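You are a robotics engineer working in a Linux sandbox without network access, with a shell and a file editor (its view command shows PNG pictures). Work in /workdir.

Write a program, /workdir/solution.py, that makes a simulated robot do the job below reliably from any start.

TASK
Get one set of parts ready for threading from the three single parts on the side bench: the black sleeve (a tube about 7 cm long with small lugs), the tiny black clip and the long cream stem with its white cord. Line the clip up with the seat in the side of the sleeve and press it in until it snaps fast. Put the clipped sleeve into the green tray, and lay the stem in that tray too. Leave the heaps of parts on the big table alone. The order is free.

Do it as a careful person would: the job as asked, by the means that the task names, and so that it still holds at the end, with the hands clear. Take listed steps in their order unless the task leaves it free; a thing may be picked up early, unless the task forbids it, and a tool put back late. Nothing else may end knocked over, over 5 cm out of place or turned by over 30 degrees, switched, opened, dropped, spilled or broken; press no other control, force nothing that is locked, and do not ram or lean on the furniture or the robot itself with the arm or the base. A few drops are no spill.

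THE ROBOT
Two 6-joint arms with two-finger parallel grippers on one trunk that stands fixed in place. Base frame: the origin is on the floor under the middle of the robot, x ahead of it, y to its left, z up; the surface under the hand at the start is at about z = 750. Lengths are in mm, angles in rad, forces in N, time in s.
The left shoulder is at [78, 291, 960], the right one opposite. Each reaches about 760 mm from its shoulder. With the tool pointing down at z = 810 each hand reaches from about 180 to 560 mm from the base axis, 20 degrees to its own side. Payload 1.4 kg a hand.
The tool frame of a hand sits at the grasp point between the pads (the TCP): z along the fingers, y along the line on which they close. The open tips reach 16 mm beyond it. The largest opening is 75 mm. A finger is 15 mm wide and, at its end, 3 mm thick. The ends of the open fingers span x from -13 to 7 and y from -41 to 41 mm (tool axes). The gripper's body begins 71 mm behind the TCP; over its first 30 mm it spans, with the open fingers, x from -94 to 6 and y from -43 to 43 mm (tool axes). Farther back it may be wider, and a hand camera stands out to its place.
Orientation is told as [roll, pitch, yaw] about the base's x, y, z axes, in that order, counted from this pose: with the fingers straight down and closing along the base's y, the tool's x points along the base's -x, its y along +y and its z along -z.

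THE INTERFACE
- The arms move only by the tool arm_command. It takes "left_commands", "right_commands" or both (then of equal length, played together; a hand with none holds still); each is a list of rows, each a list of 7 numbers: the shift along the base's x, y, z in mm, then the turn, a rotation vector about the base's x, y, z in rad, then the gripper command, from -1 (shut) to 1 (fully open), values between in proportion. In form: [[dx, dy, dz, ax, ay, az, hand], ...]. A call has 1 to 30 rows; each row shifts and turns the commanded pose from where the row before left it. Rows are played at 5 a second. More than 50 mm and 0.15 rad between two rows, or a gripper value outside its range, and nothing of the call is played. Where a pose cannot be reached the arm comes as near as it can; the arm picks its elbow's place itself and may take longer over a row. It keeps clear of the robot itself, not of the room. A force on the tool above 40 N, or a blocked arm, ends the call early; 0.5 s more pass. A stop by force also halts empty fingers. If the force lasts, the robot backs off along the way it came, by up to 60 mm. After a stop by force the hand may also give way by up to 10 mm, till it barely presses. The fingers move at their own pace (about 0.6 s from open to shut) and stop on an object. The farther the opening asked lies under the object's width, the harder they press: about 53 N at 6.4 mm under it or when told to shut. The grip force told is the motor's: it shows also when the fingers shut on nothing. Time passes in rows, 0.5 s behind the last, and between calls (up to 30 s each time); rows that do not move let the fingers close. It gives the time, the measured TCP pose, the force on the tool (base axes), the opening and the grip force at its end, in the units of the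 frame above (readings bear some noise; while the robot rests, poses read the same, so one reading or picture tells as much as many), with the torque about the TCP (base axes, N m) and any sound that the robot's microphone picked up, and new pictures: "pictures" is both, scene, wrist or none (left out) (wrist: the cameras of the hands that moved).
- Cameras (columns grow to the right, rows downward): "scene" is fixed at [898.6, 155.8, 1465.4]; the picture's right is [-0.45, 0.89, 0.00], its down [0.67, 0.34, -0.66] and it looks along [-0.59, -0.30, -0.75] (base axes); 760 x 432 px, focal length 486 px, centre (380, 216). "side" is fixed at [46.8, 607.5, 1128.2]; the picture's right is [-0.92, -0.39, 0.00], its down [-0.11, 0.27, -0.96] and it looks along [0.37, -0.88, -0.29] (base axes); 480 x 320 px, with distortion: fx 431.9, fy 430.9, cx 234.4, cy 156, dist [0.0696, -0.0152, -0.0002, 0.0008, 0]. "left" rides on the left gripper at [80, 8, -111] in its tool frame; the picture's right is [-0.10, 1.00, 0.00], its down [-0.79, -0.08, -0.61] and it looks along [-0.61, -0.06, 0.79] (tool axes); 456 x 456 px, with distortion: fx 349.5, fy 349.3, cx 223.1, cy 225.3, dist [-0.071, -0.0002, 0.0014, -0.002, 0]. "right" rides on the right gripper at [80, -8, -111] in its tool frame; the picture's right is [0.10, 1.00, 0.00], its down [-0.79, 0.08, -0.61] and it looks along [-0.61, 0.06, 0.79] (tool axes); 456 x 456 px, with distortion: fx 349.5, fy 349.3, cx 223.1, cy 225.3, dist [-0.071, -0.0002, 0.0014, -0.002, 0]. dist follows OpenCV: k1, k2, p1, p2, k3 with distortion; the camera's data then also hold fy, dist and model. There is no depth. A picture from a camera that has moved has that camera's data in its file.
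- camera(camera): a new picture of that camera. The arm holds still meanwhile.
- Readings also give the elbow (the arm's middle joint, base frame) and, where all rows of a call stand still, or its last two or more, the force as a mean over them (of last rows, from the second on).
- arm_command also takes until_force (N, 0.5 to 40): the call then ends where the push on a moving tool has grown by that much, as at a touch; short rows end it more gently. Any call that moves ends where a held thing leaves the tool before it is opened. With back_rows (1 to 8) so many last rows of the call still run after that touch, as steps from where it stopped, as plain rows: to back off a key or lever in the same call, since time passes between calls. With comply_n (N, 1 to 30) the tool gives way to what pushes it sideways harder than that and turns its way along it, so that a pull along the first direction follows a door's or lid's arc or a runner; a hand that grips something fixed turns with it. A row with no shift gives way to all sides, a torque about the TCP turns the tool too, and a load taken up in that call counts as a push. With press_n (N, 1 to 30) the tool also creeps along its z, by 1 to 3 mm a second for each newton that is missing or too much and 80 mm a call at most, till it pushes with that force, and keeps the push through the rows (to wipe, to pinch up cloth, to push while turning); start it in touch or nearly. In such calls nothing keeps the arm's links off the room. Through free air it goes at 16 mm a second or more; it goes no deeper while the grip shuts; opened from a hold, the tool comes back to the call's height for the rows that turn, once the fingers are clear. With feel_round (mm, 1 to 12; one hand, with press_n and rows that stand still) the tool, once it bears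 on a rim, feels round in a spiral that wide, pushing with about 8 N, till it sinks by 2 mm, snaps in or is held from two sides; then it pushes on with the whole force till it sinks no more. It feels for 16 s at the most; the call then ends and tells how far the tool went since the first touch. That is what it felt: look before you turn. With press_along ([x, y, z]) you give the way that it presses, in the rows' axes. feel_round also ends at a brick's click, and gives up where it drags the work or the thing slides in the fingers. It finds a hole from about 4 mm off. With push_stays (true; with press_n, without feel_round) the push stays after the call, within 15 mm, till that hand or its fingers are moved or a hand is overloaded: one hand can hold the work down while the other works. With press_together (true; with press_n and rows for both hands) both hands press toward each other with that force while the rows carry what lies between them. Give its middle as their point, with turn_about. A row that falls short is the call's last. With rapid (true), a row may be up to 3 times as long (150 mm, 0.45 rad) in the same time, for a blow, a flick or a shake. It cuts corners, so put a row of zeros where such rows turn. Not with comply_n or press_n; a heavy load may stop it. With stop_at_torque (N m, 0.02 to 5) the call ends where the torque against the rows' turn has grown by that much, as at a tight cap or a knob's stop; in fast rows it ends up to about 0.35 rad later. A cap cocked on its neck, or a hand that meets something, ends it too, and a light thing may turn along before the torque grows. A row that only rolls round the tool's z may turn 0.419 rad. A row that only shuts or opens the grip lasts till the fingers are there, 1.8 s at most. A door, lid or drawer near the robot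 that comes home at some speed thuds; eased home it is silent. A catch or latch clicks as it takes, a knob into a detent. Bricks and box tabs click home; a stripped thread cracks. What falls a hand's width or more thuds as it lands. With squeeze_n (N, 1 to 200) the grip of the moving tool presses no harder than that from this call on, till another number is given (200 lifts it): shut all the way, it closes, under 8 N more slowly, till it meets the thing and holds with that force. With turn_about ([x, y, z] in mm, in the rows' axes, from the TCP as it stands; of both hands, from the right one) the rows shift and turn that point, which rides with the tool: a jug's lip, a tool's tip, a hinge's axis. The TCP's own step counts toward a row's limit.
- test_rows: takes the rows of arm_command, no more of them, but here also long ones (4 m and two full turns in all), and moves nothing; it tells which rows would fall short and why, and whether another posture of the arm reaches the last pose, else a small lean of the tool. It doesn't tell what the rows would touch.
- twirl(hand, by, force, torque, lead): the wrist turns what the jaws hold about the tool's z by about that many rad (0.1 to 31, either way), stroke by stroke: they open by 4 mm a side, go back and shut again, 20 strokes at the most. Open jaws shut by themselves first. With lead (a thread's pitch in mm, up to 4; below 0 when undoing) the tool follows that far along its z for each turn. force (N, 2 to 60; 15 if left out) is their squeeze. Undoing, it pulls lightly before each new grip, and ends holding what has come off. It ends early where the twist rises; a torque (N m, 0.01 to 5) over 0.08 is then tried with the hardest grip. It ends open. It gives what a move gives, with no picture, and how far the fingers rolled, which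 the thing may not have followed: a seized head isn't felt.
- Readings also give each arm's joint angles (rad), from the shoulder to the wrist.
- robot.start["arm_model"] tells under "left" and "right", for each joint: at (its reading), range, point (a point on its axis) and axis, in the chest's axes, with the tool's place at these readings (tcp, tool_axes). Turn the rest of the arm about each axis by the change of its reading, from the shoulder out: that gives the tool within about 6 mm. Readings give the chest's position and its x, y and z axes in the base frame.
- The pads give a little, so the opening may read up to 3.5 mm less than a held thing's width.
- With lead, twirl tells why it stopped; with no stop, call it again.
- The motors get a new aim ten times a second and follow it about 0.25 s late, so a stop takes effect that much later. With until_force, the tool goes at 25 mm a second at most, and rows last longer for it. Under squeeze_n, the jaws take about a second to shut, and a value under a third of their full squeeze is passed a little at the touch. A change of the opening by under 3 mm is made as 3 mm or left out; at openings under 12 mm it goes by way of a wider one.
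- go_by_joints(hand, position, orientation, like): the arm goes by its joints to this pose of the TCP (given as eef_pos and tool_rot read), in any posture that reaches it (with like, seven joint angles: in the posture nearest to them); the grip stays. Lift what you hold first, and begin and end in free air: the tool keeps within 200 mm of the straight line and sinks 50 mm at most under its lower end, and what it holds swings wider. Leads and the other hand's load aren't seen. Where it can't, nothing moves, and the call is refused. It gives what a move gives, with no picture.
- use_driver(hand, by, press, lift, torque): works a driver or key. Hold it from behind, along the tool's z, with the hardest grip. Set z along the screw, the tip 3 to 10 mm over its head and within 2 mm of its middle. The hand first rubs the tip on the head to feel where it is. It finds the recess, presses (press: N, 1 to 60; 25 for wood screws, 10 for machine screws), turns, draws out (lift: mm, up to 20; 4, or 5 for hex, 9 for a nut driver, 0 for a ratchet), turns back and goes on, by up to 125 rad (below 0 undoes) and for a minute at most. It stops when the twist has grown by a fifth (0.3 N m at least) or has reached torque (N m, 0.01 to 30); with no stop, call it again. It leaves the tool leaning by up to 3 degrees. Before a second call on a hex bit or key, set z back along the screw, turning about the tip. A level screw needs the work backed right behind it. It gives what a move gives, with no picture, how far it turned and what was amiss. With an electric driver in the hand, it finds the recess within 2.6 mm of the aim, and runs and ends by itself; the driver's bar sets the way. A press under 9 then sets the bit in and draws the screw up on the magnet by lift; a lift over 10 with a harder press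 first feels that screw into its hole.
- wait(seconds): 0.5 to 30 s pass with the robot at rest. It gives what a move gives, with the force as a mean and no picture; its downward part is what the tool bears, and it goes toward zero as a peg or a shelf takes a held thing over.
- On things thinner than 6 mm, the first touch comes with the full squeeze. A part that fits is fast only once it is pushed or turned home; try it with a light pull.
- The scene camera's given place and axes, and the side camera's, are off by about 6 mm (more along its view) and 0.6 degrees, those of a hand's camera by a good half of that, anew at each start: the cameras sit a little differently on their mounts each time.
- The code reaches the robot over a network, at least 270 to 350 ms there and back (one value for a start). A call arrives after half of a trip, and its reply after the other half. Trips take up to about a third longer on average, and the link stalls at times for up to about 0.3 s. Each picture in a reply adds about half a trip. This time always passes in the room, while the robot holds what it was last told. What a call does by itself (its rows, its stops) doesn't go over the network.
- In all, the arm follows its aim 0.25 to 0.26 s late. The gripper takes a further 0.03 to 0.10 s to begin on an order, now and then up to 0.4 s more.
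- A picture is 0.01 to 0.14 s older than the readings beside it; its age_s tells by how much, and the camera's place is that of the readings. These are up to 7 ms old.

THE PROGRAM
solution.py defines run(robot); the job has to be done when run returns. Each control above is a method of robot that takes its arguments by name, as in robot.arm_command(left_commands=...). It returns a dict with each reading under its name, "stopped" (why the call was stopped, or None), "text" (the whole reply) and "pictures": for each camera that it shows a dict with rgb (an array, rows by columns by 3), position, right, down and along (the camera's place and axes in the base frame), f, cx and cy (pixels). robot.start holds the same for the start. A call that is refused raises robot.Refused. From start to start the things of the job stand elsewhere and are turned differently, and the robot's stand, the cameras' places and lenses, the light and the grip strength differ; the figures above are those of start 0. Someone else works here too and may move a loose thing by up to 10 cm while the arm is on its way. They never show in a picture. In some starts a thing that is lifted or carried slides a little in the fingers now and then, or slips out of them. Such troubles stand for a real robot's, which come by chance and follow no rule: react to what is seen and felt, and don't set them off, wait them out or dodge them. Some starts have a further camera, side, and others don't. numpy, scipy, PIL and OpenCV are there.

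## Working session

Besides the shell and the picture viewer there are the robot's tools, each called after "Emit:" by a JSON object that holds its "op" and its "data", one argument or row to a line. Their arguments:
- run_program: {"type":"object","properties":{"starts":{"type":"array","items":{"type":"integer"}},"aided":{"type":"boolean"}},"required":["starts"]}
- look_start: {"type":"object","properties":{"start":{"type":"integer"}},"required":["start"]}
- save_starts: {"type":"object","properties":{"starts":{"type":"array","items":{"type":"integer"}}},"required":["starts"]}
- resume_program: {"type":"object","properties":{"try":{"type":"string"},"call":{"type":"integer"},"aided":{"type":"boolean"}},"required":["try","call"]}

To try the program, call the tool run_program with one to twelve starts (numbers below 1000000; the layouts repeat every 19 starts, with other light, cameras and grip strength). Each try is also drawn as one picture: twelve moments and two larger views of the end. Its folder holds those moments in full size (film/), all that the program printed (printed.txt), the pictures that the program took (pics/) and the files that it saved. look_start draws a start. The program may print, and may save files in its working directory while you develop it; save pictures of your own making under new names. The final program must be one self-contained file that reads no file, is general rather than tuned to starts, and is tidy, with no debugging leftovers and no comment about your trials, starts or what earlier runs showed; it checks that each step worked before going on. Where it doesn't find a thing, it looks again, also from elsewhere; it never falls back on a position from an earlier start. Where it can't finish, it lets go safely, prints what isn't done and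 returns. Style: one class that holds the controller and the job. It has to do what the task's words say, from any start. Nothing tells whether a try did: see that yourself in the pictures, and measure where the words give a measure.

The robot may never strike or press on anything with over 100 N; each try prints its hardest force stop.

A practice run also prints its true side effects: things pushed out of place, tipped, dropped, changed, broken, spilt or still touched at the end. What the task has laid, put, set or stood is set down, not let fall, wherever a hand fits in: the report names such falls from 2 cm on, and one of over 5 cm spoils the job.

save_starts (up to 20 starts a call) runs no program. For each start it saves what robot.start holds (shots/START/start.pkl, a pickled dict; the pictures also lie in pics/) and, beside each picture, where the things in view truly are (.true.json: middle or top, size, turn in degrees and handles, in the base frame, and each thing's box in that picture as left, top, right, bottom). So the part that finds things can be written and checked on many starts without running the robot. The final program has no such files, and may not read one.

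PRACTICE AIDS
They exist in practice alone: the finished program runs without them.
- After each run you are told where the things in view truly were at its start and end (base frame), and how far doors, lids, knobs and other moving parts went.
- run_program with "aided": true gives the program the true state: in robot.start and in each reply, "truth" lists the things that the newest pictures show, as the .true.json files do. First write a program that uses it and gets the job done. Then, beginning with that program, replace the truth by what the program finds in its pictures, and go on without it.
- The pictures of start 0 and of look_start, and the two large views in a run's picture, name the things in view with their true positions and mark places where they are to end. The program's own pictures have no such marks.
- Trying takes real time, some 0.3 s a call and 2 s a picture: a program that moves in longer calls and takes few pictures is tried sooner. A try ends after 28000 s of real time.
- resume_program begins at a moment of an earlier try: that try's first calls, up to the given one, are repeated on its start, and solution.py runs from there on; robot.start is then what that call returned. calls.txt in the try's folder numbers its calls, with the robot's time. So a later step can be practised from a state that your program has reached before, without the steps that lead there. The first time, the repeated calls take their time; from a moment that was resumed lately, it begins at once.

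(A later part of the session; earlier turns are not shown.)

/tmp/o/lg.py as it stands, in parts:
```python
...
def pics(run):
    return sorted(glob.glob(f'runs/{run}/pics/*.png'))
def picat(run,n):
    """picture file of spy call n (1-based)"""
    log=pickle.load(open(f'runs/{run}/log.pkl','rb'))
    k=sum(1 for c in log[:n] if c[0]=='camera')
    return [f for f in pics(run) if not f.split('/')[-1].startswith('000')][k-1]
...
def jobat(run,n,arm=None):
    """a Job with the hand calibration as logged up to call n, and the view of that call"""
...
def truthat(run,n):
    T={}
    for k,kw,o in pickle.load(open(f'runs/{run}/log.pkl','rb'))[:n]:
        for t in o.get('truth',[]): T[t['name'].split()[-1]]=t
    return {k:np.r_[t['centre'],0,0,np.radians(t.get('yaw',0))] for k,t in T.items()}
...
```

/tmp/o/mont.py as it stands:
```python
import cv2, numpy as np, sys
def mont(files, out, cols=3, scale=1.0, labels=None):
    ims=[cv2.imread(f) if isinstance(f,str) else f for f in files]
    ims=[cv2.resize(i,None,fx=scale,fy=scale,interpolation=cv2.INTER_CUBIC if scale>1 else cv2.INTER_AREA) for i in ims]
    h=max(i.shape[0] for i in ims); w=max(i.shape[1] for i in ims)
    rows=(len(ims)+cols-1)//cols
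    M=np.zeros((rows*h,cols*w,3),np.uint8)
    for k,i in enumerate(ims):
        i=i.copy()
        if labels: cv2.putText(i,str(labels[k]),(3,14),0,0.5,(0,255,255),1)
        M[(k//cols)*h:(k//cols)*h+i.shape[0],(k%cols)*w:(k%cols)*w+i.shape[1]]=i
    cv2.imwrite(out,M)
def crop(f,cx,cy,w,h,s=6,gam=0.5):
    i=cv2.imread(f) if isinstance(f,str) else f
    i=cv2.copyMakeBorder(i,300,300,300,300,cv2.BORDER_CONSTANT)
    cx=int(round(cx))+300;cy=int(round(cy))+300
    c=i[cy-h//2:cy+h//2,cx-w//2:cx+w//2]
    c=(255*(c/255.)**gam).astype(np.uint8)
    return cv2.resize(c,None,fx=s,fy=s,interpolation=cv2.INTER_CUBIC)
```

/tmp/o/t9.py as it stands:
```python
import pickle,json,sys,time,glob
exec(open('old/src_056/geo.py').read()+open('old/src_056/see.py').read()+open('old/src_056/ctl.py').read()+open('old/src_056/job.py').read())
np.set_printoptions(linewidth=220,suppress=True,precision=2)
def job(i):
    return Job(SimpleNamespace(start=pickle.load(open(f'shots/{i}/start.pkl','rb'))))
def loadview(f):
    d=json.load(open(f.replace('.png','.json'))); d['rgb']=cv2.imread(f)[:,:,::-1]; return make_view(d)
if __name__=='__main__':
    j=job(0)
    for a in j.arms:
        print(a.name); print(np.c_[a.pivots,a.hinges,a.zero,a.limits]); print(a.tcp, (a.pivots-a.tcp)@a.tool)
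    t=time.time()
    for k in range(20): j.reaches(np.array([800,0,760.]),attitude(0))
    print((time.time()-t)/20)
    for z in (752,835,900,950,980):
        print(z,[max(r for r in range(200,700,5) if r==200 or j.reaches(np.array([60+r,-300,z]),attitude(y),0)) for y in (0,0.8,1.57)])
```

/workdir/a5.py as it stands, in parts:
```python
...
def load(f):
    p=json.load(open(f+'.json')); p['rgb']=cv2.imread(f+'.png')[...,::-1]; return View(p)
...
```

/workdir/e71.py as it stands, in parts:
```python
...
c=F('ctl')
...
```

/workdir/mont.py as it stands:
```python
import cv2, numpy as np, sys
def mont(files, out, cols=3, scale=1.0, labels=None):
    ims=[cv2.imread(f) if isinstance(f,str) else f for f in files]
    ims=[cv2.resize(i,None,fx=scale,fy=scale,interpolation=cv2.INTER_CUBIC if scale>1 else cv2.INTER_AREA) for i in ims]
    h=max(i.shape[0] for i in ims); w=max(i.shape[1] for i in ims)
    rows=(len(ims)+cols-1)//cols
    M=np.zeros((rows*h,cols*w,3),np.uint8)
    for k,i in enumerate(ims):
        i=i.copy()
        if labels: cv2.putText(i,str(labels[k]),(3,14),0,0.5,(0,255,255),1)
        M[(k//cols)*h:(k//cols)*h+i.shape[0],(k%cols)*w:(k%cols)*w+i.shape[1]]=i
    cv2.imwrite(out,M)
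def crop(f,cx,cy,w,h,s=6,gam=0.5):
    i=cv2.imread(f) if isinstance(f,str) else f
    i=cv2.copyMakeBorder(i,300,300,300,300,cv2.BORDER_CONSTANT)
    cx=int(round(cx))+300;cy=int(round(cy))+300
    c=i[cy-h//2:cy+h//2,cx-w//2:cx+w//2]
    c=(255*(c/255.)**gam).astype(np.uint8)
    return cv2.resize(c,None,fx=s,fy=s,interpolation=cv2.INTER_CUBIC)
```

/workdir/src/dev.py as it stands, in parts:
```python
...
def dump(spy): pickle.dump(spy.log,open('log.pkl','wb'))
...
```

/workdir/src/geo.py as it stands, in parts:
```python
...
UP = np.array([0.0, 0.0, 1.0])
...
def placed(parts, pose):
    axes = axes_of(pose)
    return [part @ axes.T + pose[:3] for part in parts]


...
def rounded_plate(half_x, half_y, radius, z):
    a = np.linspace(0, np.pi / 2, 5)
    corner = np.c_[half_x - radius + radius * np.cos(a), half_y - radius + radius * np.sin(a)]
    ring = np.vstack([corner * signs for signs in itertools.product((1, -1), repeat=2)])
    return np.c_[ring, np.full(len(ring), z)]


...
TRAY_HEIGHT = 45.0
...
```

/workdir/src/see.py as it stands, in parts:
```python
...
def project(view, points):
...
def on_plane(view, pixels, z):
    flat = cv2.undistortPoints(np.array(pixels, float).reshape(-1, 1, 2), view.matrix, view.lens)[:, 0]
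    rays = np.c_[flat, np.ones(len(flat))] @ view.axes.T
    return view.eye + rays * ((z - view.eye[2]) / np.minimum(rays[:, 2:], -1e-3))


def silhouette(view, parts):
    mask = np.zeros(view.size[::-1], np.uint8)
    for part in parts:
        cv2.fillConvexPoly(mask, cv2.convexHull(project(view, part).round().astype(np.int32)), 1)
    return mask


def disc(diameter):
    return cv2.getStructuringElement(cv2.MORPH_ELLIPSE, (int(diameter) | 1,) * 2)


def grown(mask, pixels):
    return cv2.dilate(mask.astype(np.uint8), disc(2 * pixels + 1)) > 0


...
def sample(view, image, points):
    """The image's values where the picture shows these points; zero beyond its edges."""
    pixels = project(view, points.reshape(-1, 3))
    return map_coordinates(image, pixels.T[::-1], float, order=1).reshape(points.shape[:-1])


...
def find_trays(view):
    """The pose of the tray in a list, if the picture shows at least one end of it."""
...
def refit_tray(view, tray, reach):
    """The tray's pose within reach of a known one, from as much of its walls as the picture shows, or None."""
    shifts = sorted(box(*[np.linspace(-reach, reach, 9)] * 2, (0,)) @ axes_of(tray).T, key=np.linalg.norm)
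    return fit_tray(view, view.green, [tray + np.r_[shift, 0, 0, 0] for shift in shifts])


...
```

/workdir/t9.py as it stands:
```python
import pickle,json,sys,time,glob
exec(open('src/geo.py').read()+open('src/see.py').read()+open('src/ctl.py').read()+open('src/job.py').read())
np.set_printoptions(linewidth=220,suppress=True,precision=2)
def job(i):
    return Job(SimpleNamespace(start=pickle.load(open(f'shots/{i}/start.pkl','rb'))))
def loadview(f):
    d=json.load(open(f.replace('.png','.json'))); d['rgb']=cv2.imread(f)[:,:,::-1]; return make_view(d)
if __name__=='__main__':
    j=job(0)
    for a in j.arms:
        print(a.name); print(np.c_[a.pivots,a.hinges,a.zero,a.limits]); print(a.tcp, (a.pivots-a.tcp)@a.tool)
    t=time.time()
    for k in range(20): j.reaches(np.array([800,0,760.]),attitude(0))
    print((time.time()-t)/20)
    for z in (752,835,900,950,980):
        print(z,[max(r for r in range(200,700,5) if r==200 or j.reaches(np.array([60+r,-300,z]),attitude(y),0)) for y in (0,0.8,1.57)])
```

View /workdir/v/b.png

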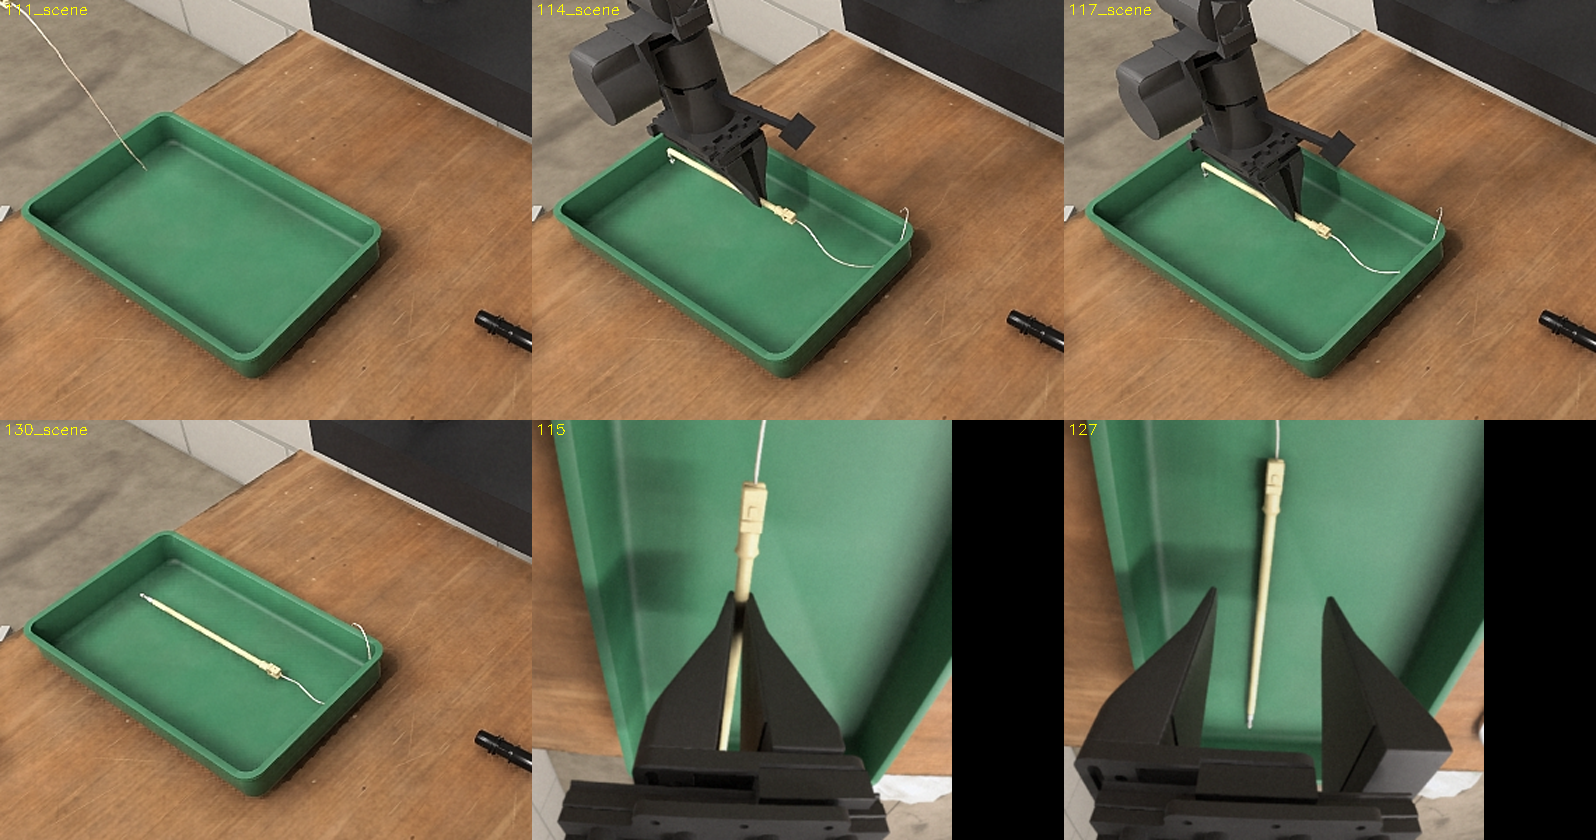

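```bash
cd /workdir; cp solution.py old/solution_086.py; cat lg.py; grep -l "cord out" runs/*/more.txt; ls runs | wc -l; nproc; ls runs/085_start1003/pics | tr '\n' ' '; cat runs/085_start1003/more.txt
```

```text
"""replay helper: views as the job saw them"""
from t9 import *
from mont import mont
def pics(run):
    return sorted(glob.glob(f'runs/{run}/pics/*.png'))
def picat(run,n):
    """picture file of spy call n (1-based)"""
    log=pickle.load(open(f'runs/{run}/log.pkl','rb'))
    k=sum(1 for c in log[:n] if c[0]=='camera')
    return [f for f in pics(run) if not f.split('/')[-1].startswith('000')][k-1]
class Rep(Job):
    pass
def jobat(run,n,arm=None):
    """a Job with the hand calibration as logged up to call n, and the view of that call"""
    import re
    log=pickle.load(open(f'runs/{run}/log.pkl','rb')); i=int(run.split('start')[1])
    st=pickle.load(open(f'shots/{i%19}/start.pkl','rb')); f=picat(run,n)
    d=json.load(open(f.replace('.png','.json'))); d['rgb']=cv2.imread(f)[:,:,::-1]
    cam=log[n-1][1]['camera']
    j=Job(SimpleNamespace(start=st,camera=lambda camera:{'pictures':{cam:d}})); j.state={**st,**([{}]+[c[2] for c in log[:n] if c[0]=='arm_command'])[-1]}
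    for l in open(f'runs/{run}/more.txt'):
        m=re.match(r'\[(\d+)\] (\w) hand (.*)',l)
        if m and int(m[1])<n:
            a=j.arms['lr'.index(m[2])]; v=re.findall(r'\[([^\[\]]*)\]',m[3]); 
            a.tilt=np.radians(np.array(v[-2].split(),float))
            if float(l.split()[-1])>0.6: a.fingers=a.fingers+np.array(v[-1].split(),float)
    if cam=='scene': return j,j.overview()
    j.arm=j.arms[HANDS.index(cam)]
    return j,j.look()
def truthat(run,n):
    T={}
    for k,kw,o in pickle.load(open(f'runs/{run}/log.pkl','rb'))[:n]:
        for t in o.get('truth',[]): T[t['name'].split()[-1]]=t
    return {k:np.r_[t['centre'],0,0,np.radians(t.get('yaw',0))] for k,t in T.items()}
def show(v,masks=(),parts=()):
    im=np.ascontiguousarray((255*(v.rgb/255)**0.7).astype(np.uint8)[:,:,::-1])
    for m,c in zip(masks,((0,0,255),(255,0,0),(0,255,255))):
        cv2.drawContours(im,cv2.findContours(m.astype(np.uint8),cv2.RETR_LIST,cv2.CHAIN_APPROX_NONE)[0],-1,c,1)
    for p,c in zip(parts,((255,0,255),(255,255,0))):
        a,b,bl,n=outline(v,p,4); C=np.vstack(p)
        if len(a):
            for q in project(v,C[a]*(1-bl)+C[b]*bl): cv2.circle(im,tuple(q.round().astype(int).tolist()),1,c,-1)
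    return im
runs/042_start105/more.txt
runs/042_start108/more.txt
runs/044_start124/more.txt
runs/056_start153/more.txt
runs/056_start158/more.txt
runs/065_start197/more.txt
runs/075_start292/more.txt
runs/077_start311/more.txt
runs/077_start314/more.txt
runs/078_start314/more.txt
runs/078_start322/more.txt
runs/079_start329/more.txt
runs/080_start339/more.txt
395
2
000_left.json 000_left.png 000_right.json 000_right.png 000_scene.json 000_scene.png 000_side.json 000_side.png 003_scene.json 003_scene.png 004_scene.json 004_scene.png 007_right.json 007_right.png 009_right.json 009_right.png 011_right.json 011_right.png 014_right.json 014_right.png 015_scene.json 015_scene.png 039_scene.json 039_scene.png 040_scene.json 040_scene.png 044_right.json 044_right.png 046_right.json 046_right.png 048_right.json 048_right.png 051_right.json 051_right.png 056_right.json 056_right.png 069_scene.json 069_scene.png 073_scene.json 073_scene.png 074_right.json 074_right.png 076_scene.json 076_scene.png 087_right.json 087_right.png 090_scene.json 090_scene.png [3] r search tray 0 [ 520.7 -128.3  762.2    0.     0.     1.6]
[3] r left stem
[4] r search stem 0 [277.8 -49.4 753.5   0.    0.    0.2]
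[10] r hand [[-0.45  2.59 -1.32] [-0.57  2.99  2.65] [-0.39  2.86 -0.82]] [0.68 2.77 0.17] [-1.32 -0.46 -0.89] 0.93
[13] r tray [ 0.  98.5 24.   0.   0. ] [  3.2 -26.4   0.1   0.    0.   -0. ] [  20. -100.    0.    0.    0.    0.]
[18] r clasp tray 2.8 [ 425.9 -157.6  774.2]
[32] r search tray 0 [ 542.  -226.3  747.2    0.     0.     1.6]
[32] r left stem
[33] r search stem 0 [266.8 -51.4 753.5   0.    0.    0.2]
[40] r hand [[-0.09 -0.26  2.38] [-0.41  0.19 -0.06] [ 0.07 -0.32  2.71]] [0.49 2.8  1.85] [-0.   -0.01 -0.04] 0.92
[42] r stem [283.7 -33.9 753.5   0.    0.    0.2]
[42] r stem plan [50.  0. -3.  0.  0.]
[51] r clasp stem 5. [333.  -28.7 753. ]
[60] r walls [ 2.1 -0.9  0.   0.   0.   0. ]
[71] r stowed stem True
[74] r search tray 0 [ 538.5 -227.   749.4    0.     0.     1.6]
[74] r left
```

```bash
cd /workdir && sed -n 150,218p src/see.py
```

```text
    image = 200 - 160 * cv2.GaussianBlur(view.green.astype(np.float32), (0, 0), 1.0)
    overlaps = np.array([overlap(guess) for guess in guesses])
    guess = guesses[np.argmax(overlaps > overlaps.max() - 0.012)]
    pose, share = fit_outline(view, image, lambda pose: placed(TRAY, pose), guess, (8, 8, 3, 0, 0, 0.1), 25, step=4)
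    return pose if share > 0.3 and overlap(pose) > 0.65 else None


def find_trays(view):
    """The pose of the tray in a list, if the picture shows at least one end of it."""
    mask = cv2.morphologyEx(view.green.astype(np.uint8), cv2.MORPH_OPEN, disc(5))
    _, labels, stats, _ = cv2.connectedComponentsWithStats(mask)
    for k in 1 + np.argsort(-stats[1:, cv2.CC_STAT_AREA])[:2]:
        points, guesses = on_plane(view, np.argwhere(labels == k)[::7, ::-1], TABLE + TRAY_HEIGHT)[:, :2], []
        for yaw in np.arange(0, np.pi, np.pi / 24):
            axes = turn(yaw * UP)[:2, :2]
            low, high = (points @ axes).min(0) + TRAY_HALF + 5, (points @ axes).max(0) - TRAY_HALF - 5
            guesses += [np.r_[axes @ middle, TABLE + 2, 0, 0, yaw] for middle in itertools.product(*zip(low, high))]
        if (pose := fit_tray(view, labels == k, guesses)) is not None:
            return [pose]
    return []


def refit_tray(view, tray, reach):
    """The tray's pose within reach of a known one, from as much of its walls as the picture shows, or None."""
    shifts = sorted(box(*[np.linspace(-reach, reach, 9)] * 2, (0,)) @ axes_of(tray).T, key=np.linalg.norm)
    return fit_tray(view, view.green, [tray + np.r_[shift, 0, 0, 0] for shift in shifts])


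def tray_is_at(view, pose):
    """Whether the picture shows next to no green outside this pose of the tray, and no wood inside it."""
    figure, margin = silhouette(view, placed(TRAY, pose)) > 0, 14 * pixels_per_mm(view)
    brown = view.wood & (view.orange > 0.5 * view.rgb[..., 0])
    wrong = (view.green & ~grown(figure, margin)) | (brown & ~grown(~figure, margin))
    wrong = cv2.morphologyEx(wrong.astype(np.uint8), cv2.MORPH_OPEN, disc(5))
    return wrong.sum() <= 0.03 * figure.sum()


def thin_and_white(view):
    blue = view.rgb[..., 2]
    return cv2.morphologyEx(blue, cv2.MORPH_TOPHAT, disc(7)) > 0.17 * blue


def clutter(view):
    """Where the picture shows something other than wood or the tray, the thin white cord included."""
    return grown((thin_and_white(view) | ~view.wood) & ~grown(view.green, 3), 4)


def survey(views, unfit, unseen):
    """A function that gives for points the chance that they are of no use; unfit masks such ground in a picture.

    Where the robot hides the ground in the first picture, the others overrule it. Beyond them all, unseen holds.
    """
    ranks = [3.0 + unfit(views[0]) - 2 * silhouette(views[0], views[0].hidden)]
    ranks += [(3.0 + unfit(view)) * (silhouette(view, view.hidden) == 0) for view in views[1:]]
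    return lambda points: np.interp(np.max([sample(view, rank, points) for view, rank in zip(views, ranks)], 0),
                                    range(5), (unseen, 0, 1, 0, 1))


def cord_hangs_out(view, tray):
    """Whether the picture shows a thin white line that runs from the tray out over the wood."""
    dark = view.bright < np.percentile(view.bright, 75) - 0.9
    bulky = cv2.morphologyEx(np.uint8(~view.wood), cv2.MORPH_OPEN, disc(9))
    mask = thin_and_white(view) & ~grown(silhouette(view, view.hidden + placed(TRAY, tray)) | dark | bulky, 3)
    return any(patch.length > 35 and box_distance(patch.points, tray, TRAY_HALF).max() < 220
               and box_distance(patch.points, tray, TRAY_HALF).min() < 70
               for patch in patches(view, grown(mask, 1), TABLE, view.wood))
```

```bash
cd /workdir && cat > t70.py <<'EOF'
from lg import *
import re,os
from multiprocessing import Pool
def one(d):
    run=d[5:]; out=[]
    try:
        log=pickle.load(open(d+'/log.pkl','rb')); L=open(d+'/more.txt').read().split('\n')
    except Exception: return out
    tray=None; load=None
    for i,l in enumerate(L):
        m=re.match(r'\[(\d+)\] (\w) (.*)',l)
        if not m: continue
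        n=int(m[1])
        if m[3].startswith('search tray'): tray=np.array(re.findall(r'\[([^\[\]]*)\]',m[3])[0].split(),float); tray[2]=750
        if m[3].startswith('tray moved'): tray=tray+np.array(re.findall(r'\[([^\[\]]*)\]',m[3])[0].split(),float); tray[2]=750
        if m[3].startswith('clasp'): load=m[3].split()[1]
        if m[3].startswith('walls') and load=='stem' and n+1<len(log) and log[n+1][0]=='camera':
            try:
                j,v=jobat(run,n+2)
                t=refit_tray(v,tray,36)
            except Exception as e: print(run,e); continue
            flagged=any('cord out' in x for x in L[i+1:i+3])
            T=truthat(run,n+14); cz=T['cord'][2] if 'cord' in T else 0
            out.append((run,n+2,picat(run,n+2),v.hidden,t,flagged,cz))
    return out
if __name__=='__main__':
    ds=[d for d in sorted(glob.glob('runs/*')) if d[5:8]>='042' and os.path.exists(d+'/log.pkl')]
    R=sum(Pool(2).map(one,ds),[])
    pickle.dump(R,open('cordset.pkl','wb')); print(len(R),sum(r[4] is None for r in R),sum(r[5] for r in R))
    print([(r[0],r[5],r[6]) for r in R if r[6]>760 or r[5]])
EOF
time OMP_NUM_THREADS=1 python3 t70.py
```

```text
multiprocessing.pool.RemoteTraceback: 
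"""
Traceback (most recent call last):
  File "/workdir/t70.py", line 15, in one
    if m[3].startswith('tray moved'): tray=tray+np.array(re.findall(r'\[([^\[\]]*)\]',m[3])[0].split(),float); tray[2]=750
                                           ~~~~^~~~~~~~~~~~~~~~~~~~~~~~~~~~~~~~~~~~~~~~~~~~~~~~~~~~~~~~~~~~~~
TypeError: unsupported operand type(s) for +: 'NoneType' and 'float'
"""

The above exception was the direct cause of the following exception:

Traceback (most recent call last):
  File "/workdir/t70.py", line 28, in <module>
    R=sum(Pool(2).map(one,ds),[])
          ~~~~~~~~~~~^^^^^^^^
TypeError: unsupported operand type(s) for +: 'NoneType' and 'float'

real	0m13.854s
user	0m23.910s
sys	0m1.189s
```

```bash
cd /workdir && sed -i "s/if m\[3\].startswith('tray moved'):/if m[3].startswith('tray moved') and tray is not None:/; s/if m\[3\].startswith('walls') and load=='stem'/if m[3].startswith('walls') and tray is not None and load=='stem'/" t70.py && time OMP_NUM_THREADS=1 python3 t70.py
```

```text
281 2 29
[('042_start105', True, np.float64(756.0)), ('042_start108', True, np.float64(841.0)), ('042_start108', True, np.float64(769.0)), ('044_start124', True, np.float64(810.0)), ('044_start124', True, np.float64(756.0)), ('056_start153', True, np.float64(827.0)), ('056_start153', True, np.float64(756.0)), ('056_start158', True, np.float64(816.0)), ('056_start158', True, np.float64(755.0)), ('065_start197', True, np.float64(756.0)), ('068_start215', False, np.float64(765.0)), ('074_start280', False, np.float64(773.0)), ('075_start292', True, np.float64(939.0)), ('075_start292', True, np.float64(950.0)), ('075_start292', True, np.float64(756.0)), ('077_start311', True, np.float64(933.0)), ('077_start311', True, np.float64(942.0)), ('077_start311', True, np.float64(756.0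)), ('077_start314', True, np.float64(928.0)), ('077_start314', True, np.float64(922.0)), ('077_start314', True, np.float64(755.0)), ('078_start314', True, np.float64(933.0)), ('078_start314', True, np.float64(936.0)), ('078_start314', True, np.float64(756.0)), ('078_start322', True, np.float64(951.0)), ('078_start322', True, np.float64(950.0)), ('078_start322', True, np.float64(756.0)), ('079_start329', True, np.float64(932.0)), ('079_start329', True, np.float64(934.0)), ('079_start329', True, np.float64(764.0)), ('080_start339', True, np.float64(755.0))]
real	0m14.163s
user	0m25.797s
sys	0m1.273s
```

```bash
cd /workdir && cat > t71.py <<'EOF'
from lg import *
from scipy.ndimage import grey_opening, maximum_filter1d
R=[r for r in pickle.load(open('cordset.pkl','rb')) if r[4] is not None]
def rim(tray,out):
    """points 1 mm apart round the rim"""
    hx,hy,r=172.3-17,102.3-17,17.0
    P=[]
    for k,(sx,sy) in enumerate(((1,1),(-1,1),(-1,-1),(1,-1))):
        a=k*np.pi/2+np.linspace(0,np.pi/2,27); c=np.array([sx*hx,sy*hy])
        arc=c+(r+out)*np.c_[np.cos(a),np.sin(a)]
        nx=((-1,1),(-1,-1),(1,-1),(1,1))[k]; e=np.array([nx[0]*hx,nx[1]*hy])+(r+out)*np.array([np.cos(a[-1]),np.sin(a[-1])])
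        P+=[arc,np.linspace(arc[-1],e,int(2*(hx if k%2==0 else hy)))[1:-1]]
    P=np.vstack(P)
    return placed([np.c_[P,np.full(len(P),45.)]],tray)[0]
def score(v,tray,outs=(-5,0,5),w=15,d=15):
    white=np.log(v.rgb[...,2]+8)
    free=~grown(silhouette(v,v.hidden),2) if v.hidden else np.ones(white.shape,bool)
    S=[]
    for o in outs:
        P=rim(tray,o); p=sample(v,white,P); b=(p-grey_opening(p,w,mode='wrap'))*(sample(v,free,P)>0.99)
        S.append(maximum_filter1d(b,d,mode='wrap'))
    s=np.min(S,0); k=s.argmax()
    return s[k],project(v,rim(tray,0)[k])[0]
if __name__=='__main__':
    v=loadview('runs/086_start1020/pics/117_scene.png'); t=find_trays(v)[0]
    R.append(('086_start1020',0,'runs/086_start1020/pics/117_scene.png',[],t,False,770))
    out=[]
    for r in R:
        v=loadview(r[2]); v.hidden=r[3]; t=r[4]
        # the stored pose was fitted with the same eye
        out.append((*score(v,t),r))
    out.sort(key=lambda o:-o[0])
    for s,p,r in out[:40]: print(f'{s:.2f}',r[0],r[1],r[5],r[6],p)
    print([ (r[0],round(s,2)) for s,p,r in out[40:] if r[5] or r[6]>760])
    from mont import crop
    mont([crop(r[2],*p,70,56,3,0.8) for s,p,r in out[:30]],'v/b.png',6,1,[f'{s:.2f} {r[0][:3]}/{r[0][9:]} {r[5]}' for s,p,r in out[:30]])
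EOF
time python3 t71.py
```

```text
0.61 042_start108 169 True 841.0 [402.9  331.19]
0.51 042_start108 177 True 769.0 [404.15 333.28]
0.39 074_start279 65 False 756.0 [172.97 279.8 ]
0.35 086_start1020 0 False 770 [146.89 143.36]
0.29 085_start1010 62 False 756.0 [231.72 266.1 ]
0.23 083_start364 45 False 755.0 [150.16 194.59]
0.19 062_start174 73 False 756.0 [318.91 267.38]
0.19 070_start251 69 False 756.0 [144.68 168.35]
0.17 068_start219 59 False 756.0 [325.09 303.34]
0.16 069_start237 57 False 756.0 [175.1  213.07]
0.15 080_start336 50 False 756.0 [152.49 243.01]
0.15 068_start211 60 False 756.0 [322.53 246.3 ]
0.10 075_start292 72 True 939.0 [588.77 305.72]
0.10 083_start376 63 False 755.0 [128.37 144.81]
0.10 075_start292 90 True 756.0 [588.74 305.78]
0.09 075_start292 81 True 950.0 [593.37 305.09]
0.09 076_start297 66 False 756.0 [141.6  184.35]
0.09 075_start290 62 False 756.0 [175.35 208.47]
0.09 075_start238 62 False 756.0 [506.47 290.78]
0.09 056_start152 68 False 756.0 [221.61 227.35]
0.09 062_start173 63 False 756.0 [219.53 188.16]
0.09 077_start307 64 False 756.0 [315.23 245.48]
0.09 071_start261 45 False 756.0 [328.63 252.23]
0.09 079_start327 64 False 756.0 [291.71 285.1 ]
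0.09 085_start1015 65 False 756.0 [303.91 274.29]
0.09 080_start344 64 False 755.0 [105.62 249.73]
0.09 080_start339 67 False 755.0 [600.51 295.68]
0.08 056_start156 61 False 756.0 [281.44 240.27]
0.08 070_start252 61 False 756.0 [ 80.89 256.15]
0.08 077_start306 48 False 755.0 [ 42.59 256.17]
0.08 080_start347 66 False 756.0 [141.43 267.12]
0.08 077_start314 60 True 928.0 [461.33 307.74]
0.08 075_start284 83 False 756.0 [168.56 347.77]
0.08 043_start117 71 False 756.0 [262.92 174.33]
0.08 057_start168 65 False 751.0 [535.18 198.98]
0.08 081_start357 63 False 755.0 [459.82 364.43]
0.07 077_start300 64 False 756.0 [399.97 413.71]
0.07 074_start280 69 False 773.0 [386.87 262.76]
0.07 042_start110 62 False 756.0 [409.56 403.16]
0.07 044_start139 59 False 760.0 [307.21 244.07]
[('077_start314', np.float64(0.07)), ('065_start197', np.float64(0.06)), ('077_start314', np.float64(0.06)), ('079_start329', np.float64(0.06)), ('044_start124', np.float64(0.05)), ('078_start314', np.float64(0.05)), ('042_start105', np.float64(0.05)), ('080_start339', np.float64(0.05)), ('077_start311', np.float64(0.05)), ('077_start311', np.float64(0.05)), ('044_start124', np.float64(0.05)), ('078_start314', np.float64(0.05)), ('078_start314', np.float64(0.04)), ('056_start153', np.float64(0.04)), ('078_start322', np.float64(0.04)), ('079_start329', np.float64(0.04)), ('068_start215', np.float64(0.04)), ('056_start153', np.float64(0.04)), ('078_start322', np.float64(0.04)), ('078_start322', np.float64(0.03)), ('077_start311', np.float64(0.03)), ('056_start158', np.float64(0.03)), ('079_start329', np.float64(0.03)), ('056_start158', np.float64(0.02))]
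real	0m7.853s
user	0m7.926s
sys	0m0.116s
```

View /workdir/v/b.png

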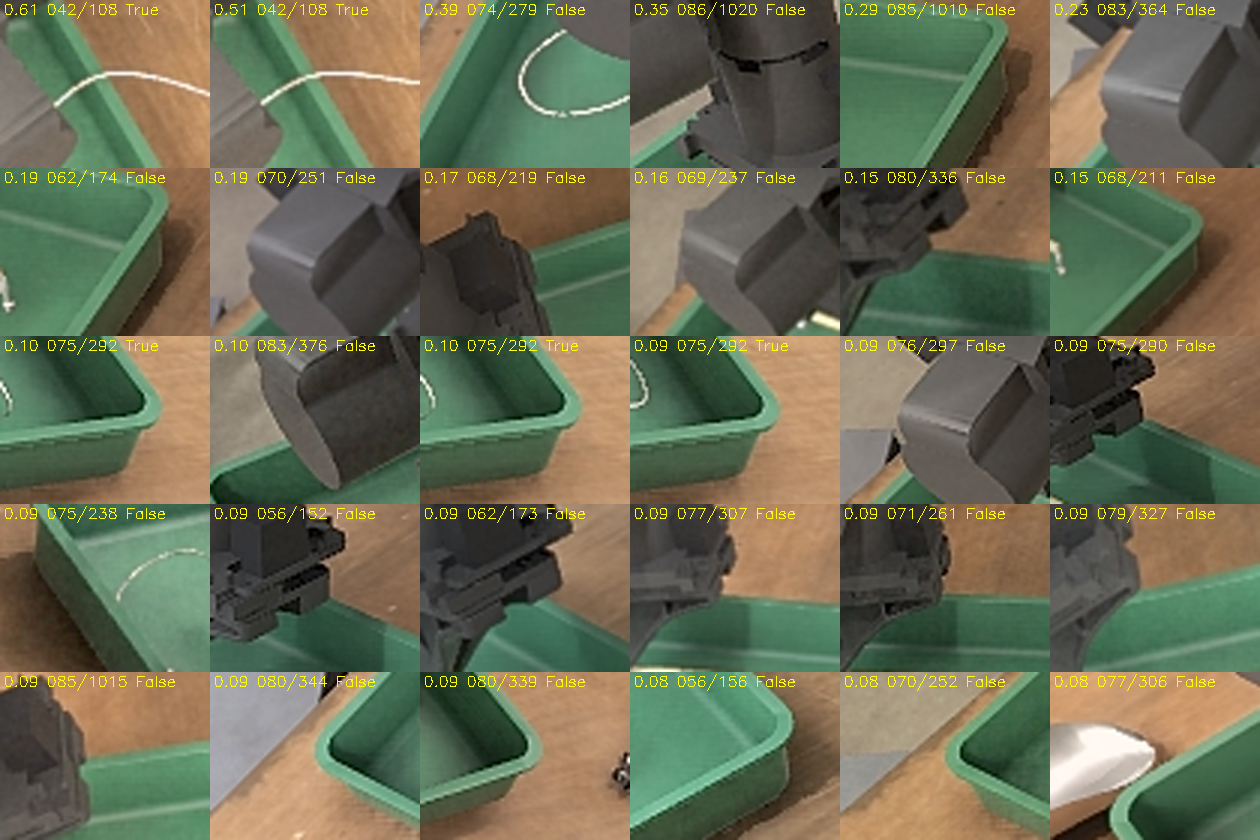

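```bash
cd /workdir && python3 - <<'EOF'
import re
s=open('t70.py').read()
s=s.replace("tray=None; load=None","tray=None; load=None; drop=0")
s=s.replace(".split(),float); tray[2]=750\n        if m[3].startswith('tray moved')",".split(),float); drop+=(tray[2]-750)*(m[3][12]=='0'); tray[2]=750\n        if m[3].startswith('tray moved')")
s=s.replace("j,v=jobat(run,n+2)","j,v=jobat(run,n+2); v.eye=v.eye-drop*UP")
s=s.replace("flagged,cz))","flagged,cz,drop))")
open('t70.py','w').write(s)
s=open('t71.py').read()
s=s.replace("v.hidden=r[3]; t=r[4]","v.hidden=r[3]; t=r[4]; v.eye=v.eye-r[7]*UP")
s=s.replace("'runs/086_start1020/pics/117_scene.png',[],t,False,770))","'runs/086_start1020/pics/117_scene.png',[on_plane(v,[(90,60),(240,60),(240,210),(90,210)],800)],t,False,770,0))")
open('t71.py','w').write(s)
EOF
OMP_NUM_THREADS=1 python3 t70.py | head -1; python3 t71.py | head -24; python3 - <<'EOF'
from lg import *
R=pickle.load(open('cordset.pkl','rb'))
ims=[];L=[]
for run in ('074_start280','068_start215','079_start329','044_start139','042_start105','065_start197','077_start311','078_start322'):
    r=[r for r in R if r[0]==run][-1]
    v=loadview(r[2]); c=project(v,r[4][:3])[0].astype(int)
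    for f in (r[2],[f for f in pics(run) if 'scene' in f and f>r[2]][0]):
        im=cv2.copyMakeBorder(cv2.imread(f),200,200,200,200,0)[c[1]+70:c[1]+320,c[0]+40:c[0]+360]; ims.append(im); L.append(run)
mont(ims,'v/a.png',4,1.15,L)
EOF
```

```text
281 0 29
0.63 042_start108 169 True 841.0 [402.95 331.13]
0.61 074_start279 65 False 756.0 [173.11 280.72]
0.54 042_start108 177 True 769.0 [404.21 333.21]
0.36 074_start274 66 False 755.0 [357.85 317.33]
0.35 074_start282 58 False 755.0 [519.25 306.09]
0.29 085_start1010 62 False 756.0 [231.79 266.01]
0.26 070_start251 69 False 756.0 [144.51 168.08]
0.23 083_start364 45 False 755.0 [150.26 194.72]
0.22 086_start1020 0 False 770 [308.14 221.21]
0.21 069_start237 57 False 756.0 [175.35 212.53]
0.20 083_start367 56 False 755.0 [225.98 384.2 ]
0.16 068_start219 59 False 756.0 [325.13 303.47]
0.14 080_start336 50 False 756.0 [151.76 243.6 ]
0.14 075_start238 62 False 756.0 [755.62 402.82]
0.12 062_start174 73 False 756.0 [319.16 267.75]
0.10 077_start314 60 True 928.0 [460.25 306.91]
0.09 074_start273 61 False 755.0 [429.76 257.42]
0.09 083_start376 63 False 755.0 [120.1 148.5]
0.09 079_start327 64 False 756.0 [291.7  285.08]
0.09 055_start147 63 False 756.0 [165.86 424.09]
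0.09 085_start1015 65 False 756.0 [303.97 274.41]
0.08 080_start347 66 False 756.0 [141.43 267.11]
0.08 044_start139 59 False 760.0 [305.76 244.86]
0.08 075_start284 83 False 756.0 [168.78 348.12]
```

View /workdir/v/a.png

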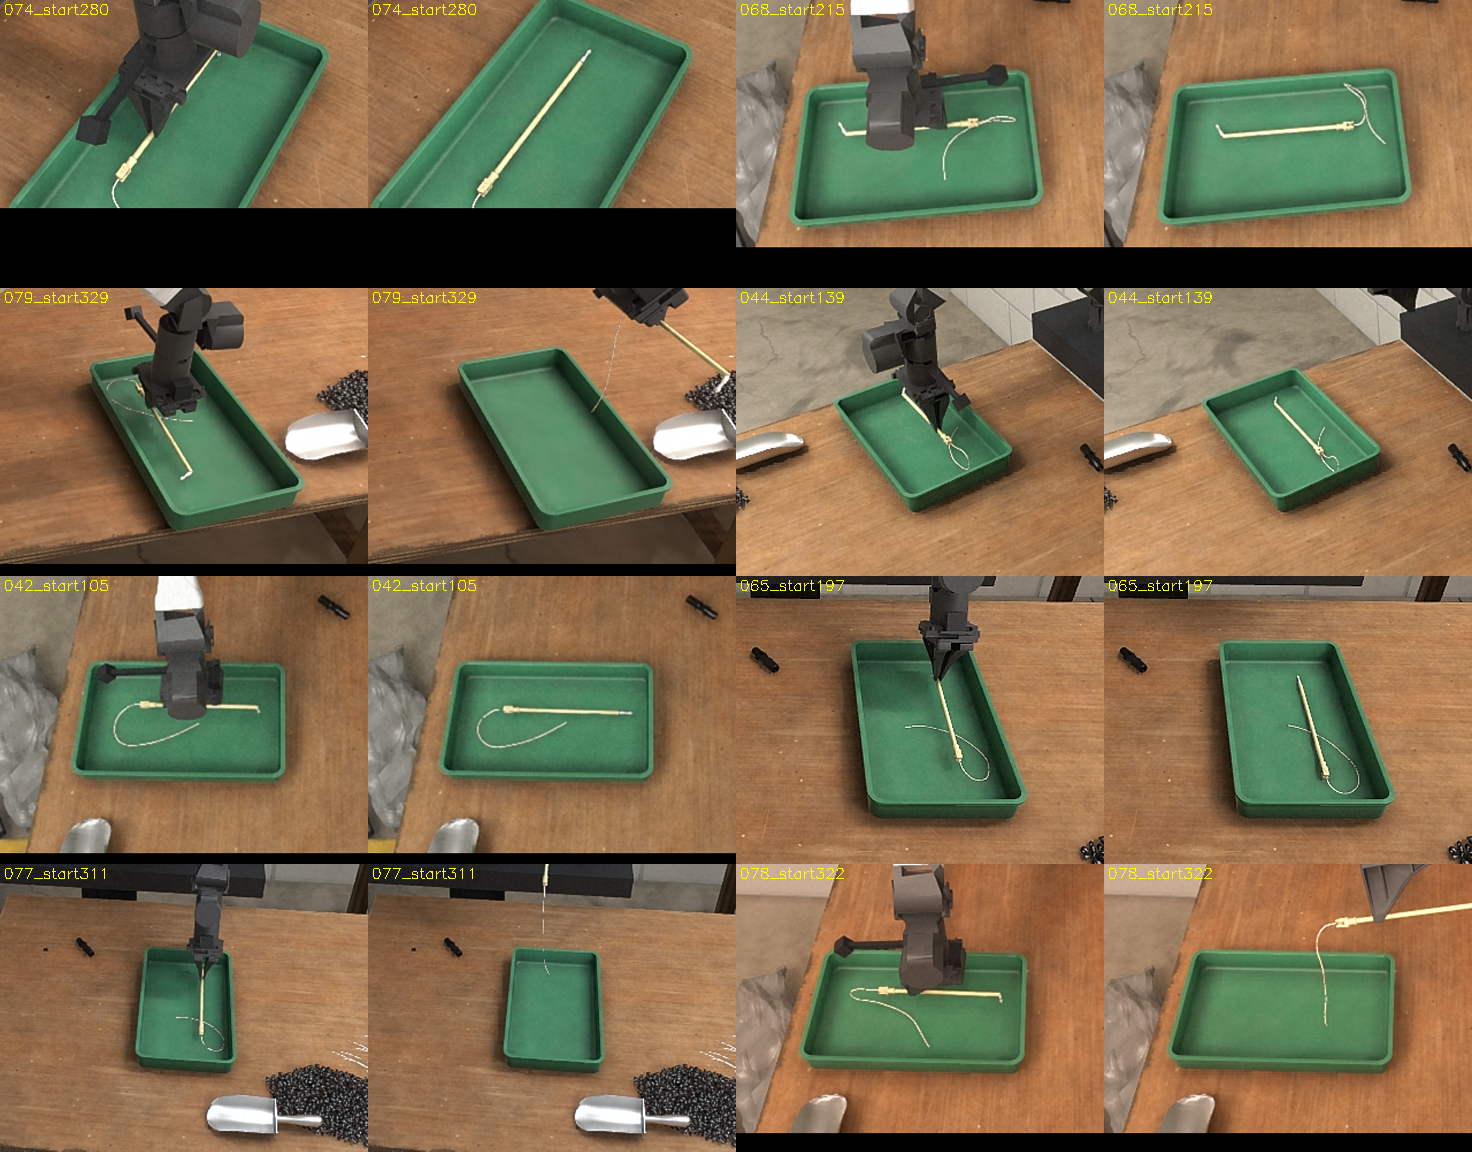

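View /workdir/v/b.png

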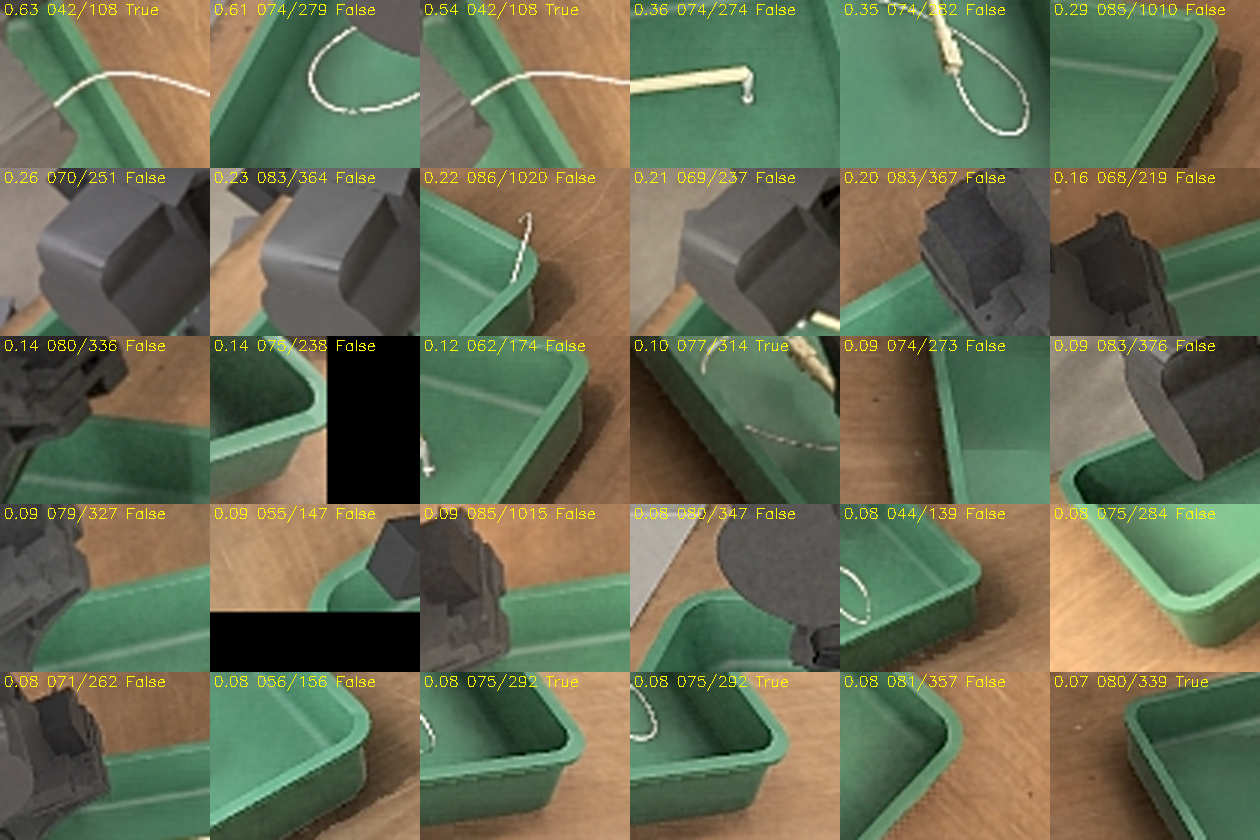

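```bash
cd /workdir && cat > t72.py <<'EOF'
from lg import *
from t71 import R
from mont import crop
def band(view,tray,lo,hi):
    def plate(o): return silhouette(view,placed([rounded_plate(172.3+o,102.3+o,17+o,TRAY_HEIGHT)],tray))>0
    return plate(hi)&~plate(lo)
def measure(v,t,f):
    blue=v.rgb[...,2]
    shade=v.rgb/np.median(v.rgb[v.green],0)
    top=cv2.morphologyEx(blue,cv2.MORPH_TOPHAT,disc(7))/blue
    m=(top>0.25)&(shade[...,0]>1.5)&(shade[...,2]>1.3)&~grown(silhouette(v,v.hidden),2)
    n,lab=cv2.connectedComponents(grown(m,1).astype(np.uint8))
    on,out=band(v,t,-2,2)&m,band(v,t,3,15)&m
    best=(0,(0,0))
    for k in set(lab[on])&set(lab[out]):
        c=min((on&(lab==k)).sum(),(out&(lab==k)).sum())
        if c>best[0]: best=(c,np.argwhere(on&(lab==k)).mean(0)[::-1])
    return best
v=loadview('runs/086_start1020/pics/117_scene.png'); t=find_trays(v)[0]
for n in ('114','117','130','152','153','229','272'):
    R.append(('086_start1020',n,f'runs/086_start1020/pics/{n}_scene.png',[],None,False,770,0))
out=[]
for r in R:
    v=loadview(r[2]); v.hidden=r[3]; t=r[4]; v.eye=v.eye-r[7]*UP
    if t is None or r[0][:3]=='074': t=find_trays(v)[0]
    out.append((*measure(v,t,r),r))
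out.sort(key=lambda o:-o[0])
for s,p,r in out[:24]: print(s,r[0],r[1],r[5],r[6],p)
mont([crop(r[2],*p,70,56,3,0.8) for s,p,r in out[:24] if s],'v/b.png',6,1,[f'{s} {r[0][:3]}/{r[0][9:]} {r[5]}' for s,p,r in out[:24] if s])
EOF
python3 t72.py
```

```text
41 079_start331 63 False 756.0 [196.74 243.18]
36 057_start168 65 False 751.0 [606.78 281.72]
31 083_start376 63 False 755.0 [162.82 297.72]
27 055_start138 62 False 756.0 [174.2  293.11]
24 075_start292 72 True 939.0 [586.67 307.41]
23 071_start266 61 False 756.0 [154.48 292.87]
23 075_start292 81 True 950.0 [589.28 306.5 ]
23 078_start317 63 False 756.0 [178.18 258.45]
22 078_start314 70 True 936.0 [651.52 342.56]
21 085_start1004 59 False 756.0 [663.05 259.86]
20 065_start183 68 False 755.0 [166.55 289.55]
20 075_start292 90 True 756.0 [587.8 307.2]
19 070_start256 59 False 756.0 [146.47 298.16]
19 078_start325 68 False 756.0 [218.51 302.02]
18 075_start250 57 False 756.0 [230.61 237.11]
18 076_start289 62 False 756.0 [245.75 238.54]
15 075_start289 61 False 756.0 [244.2  237.93]
13 065_start182 87 False 756.0 [590.21 347.  ]
13 077_start314 78 True 755.0 [665.63 354.83]
12 077_start314 60 True 928.0 [665.41 354.66]
11 070_start255 62 False 756.0 [171.24 296.18]
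10 056_start156 61 False 756.0 [168.16 295.44]
10 078_start321 65 False 751.0 [646.09 313.5 ]
10 085_start1013 56 False 755.0 [118.93 197.47]
```

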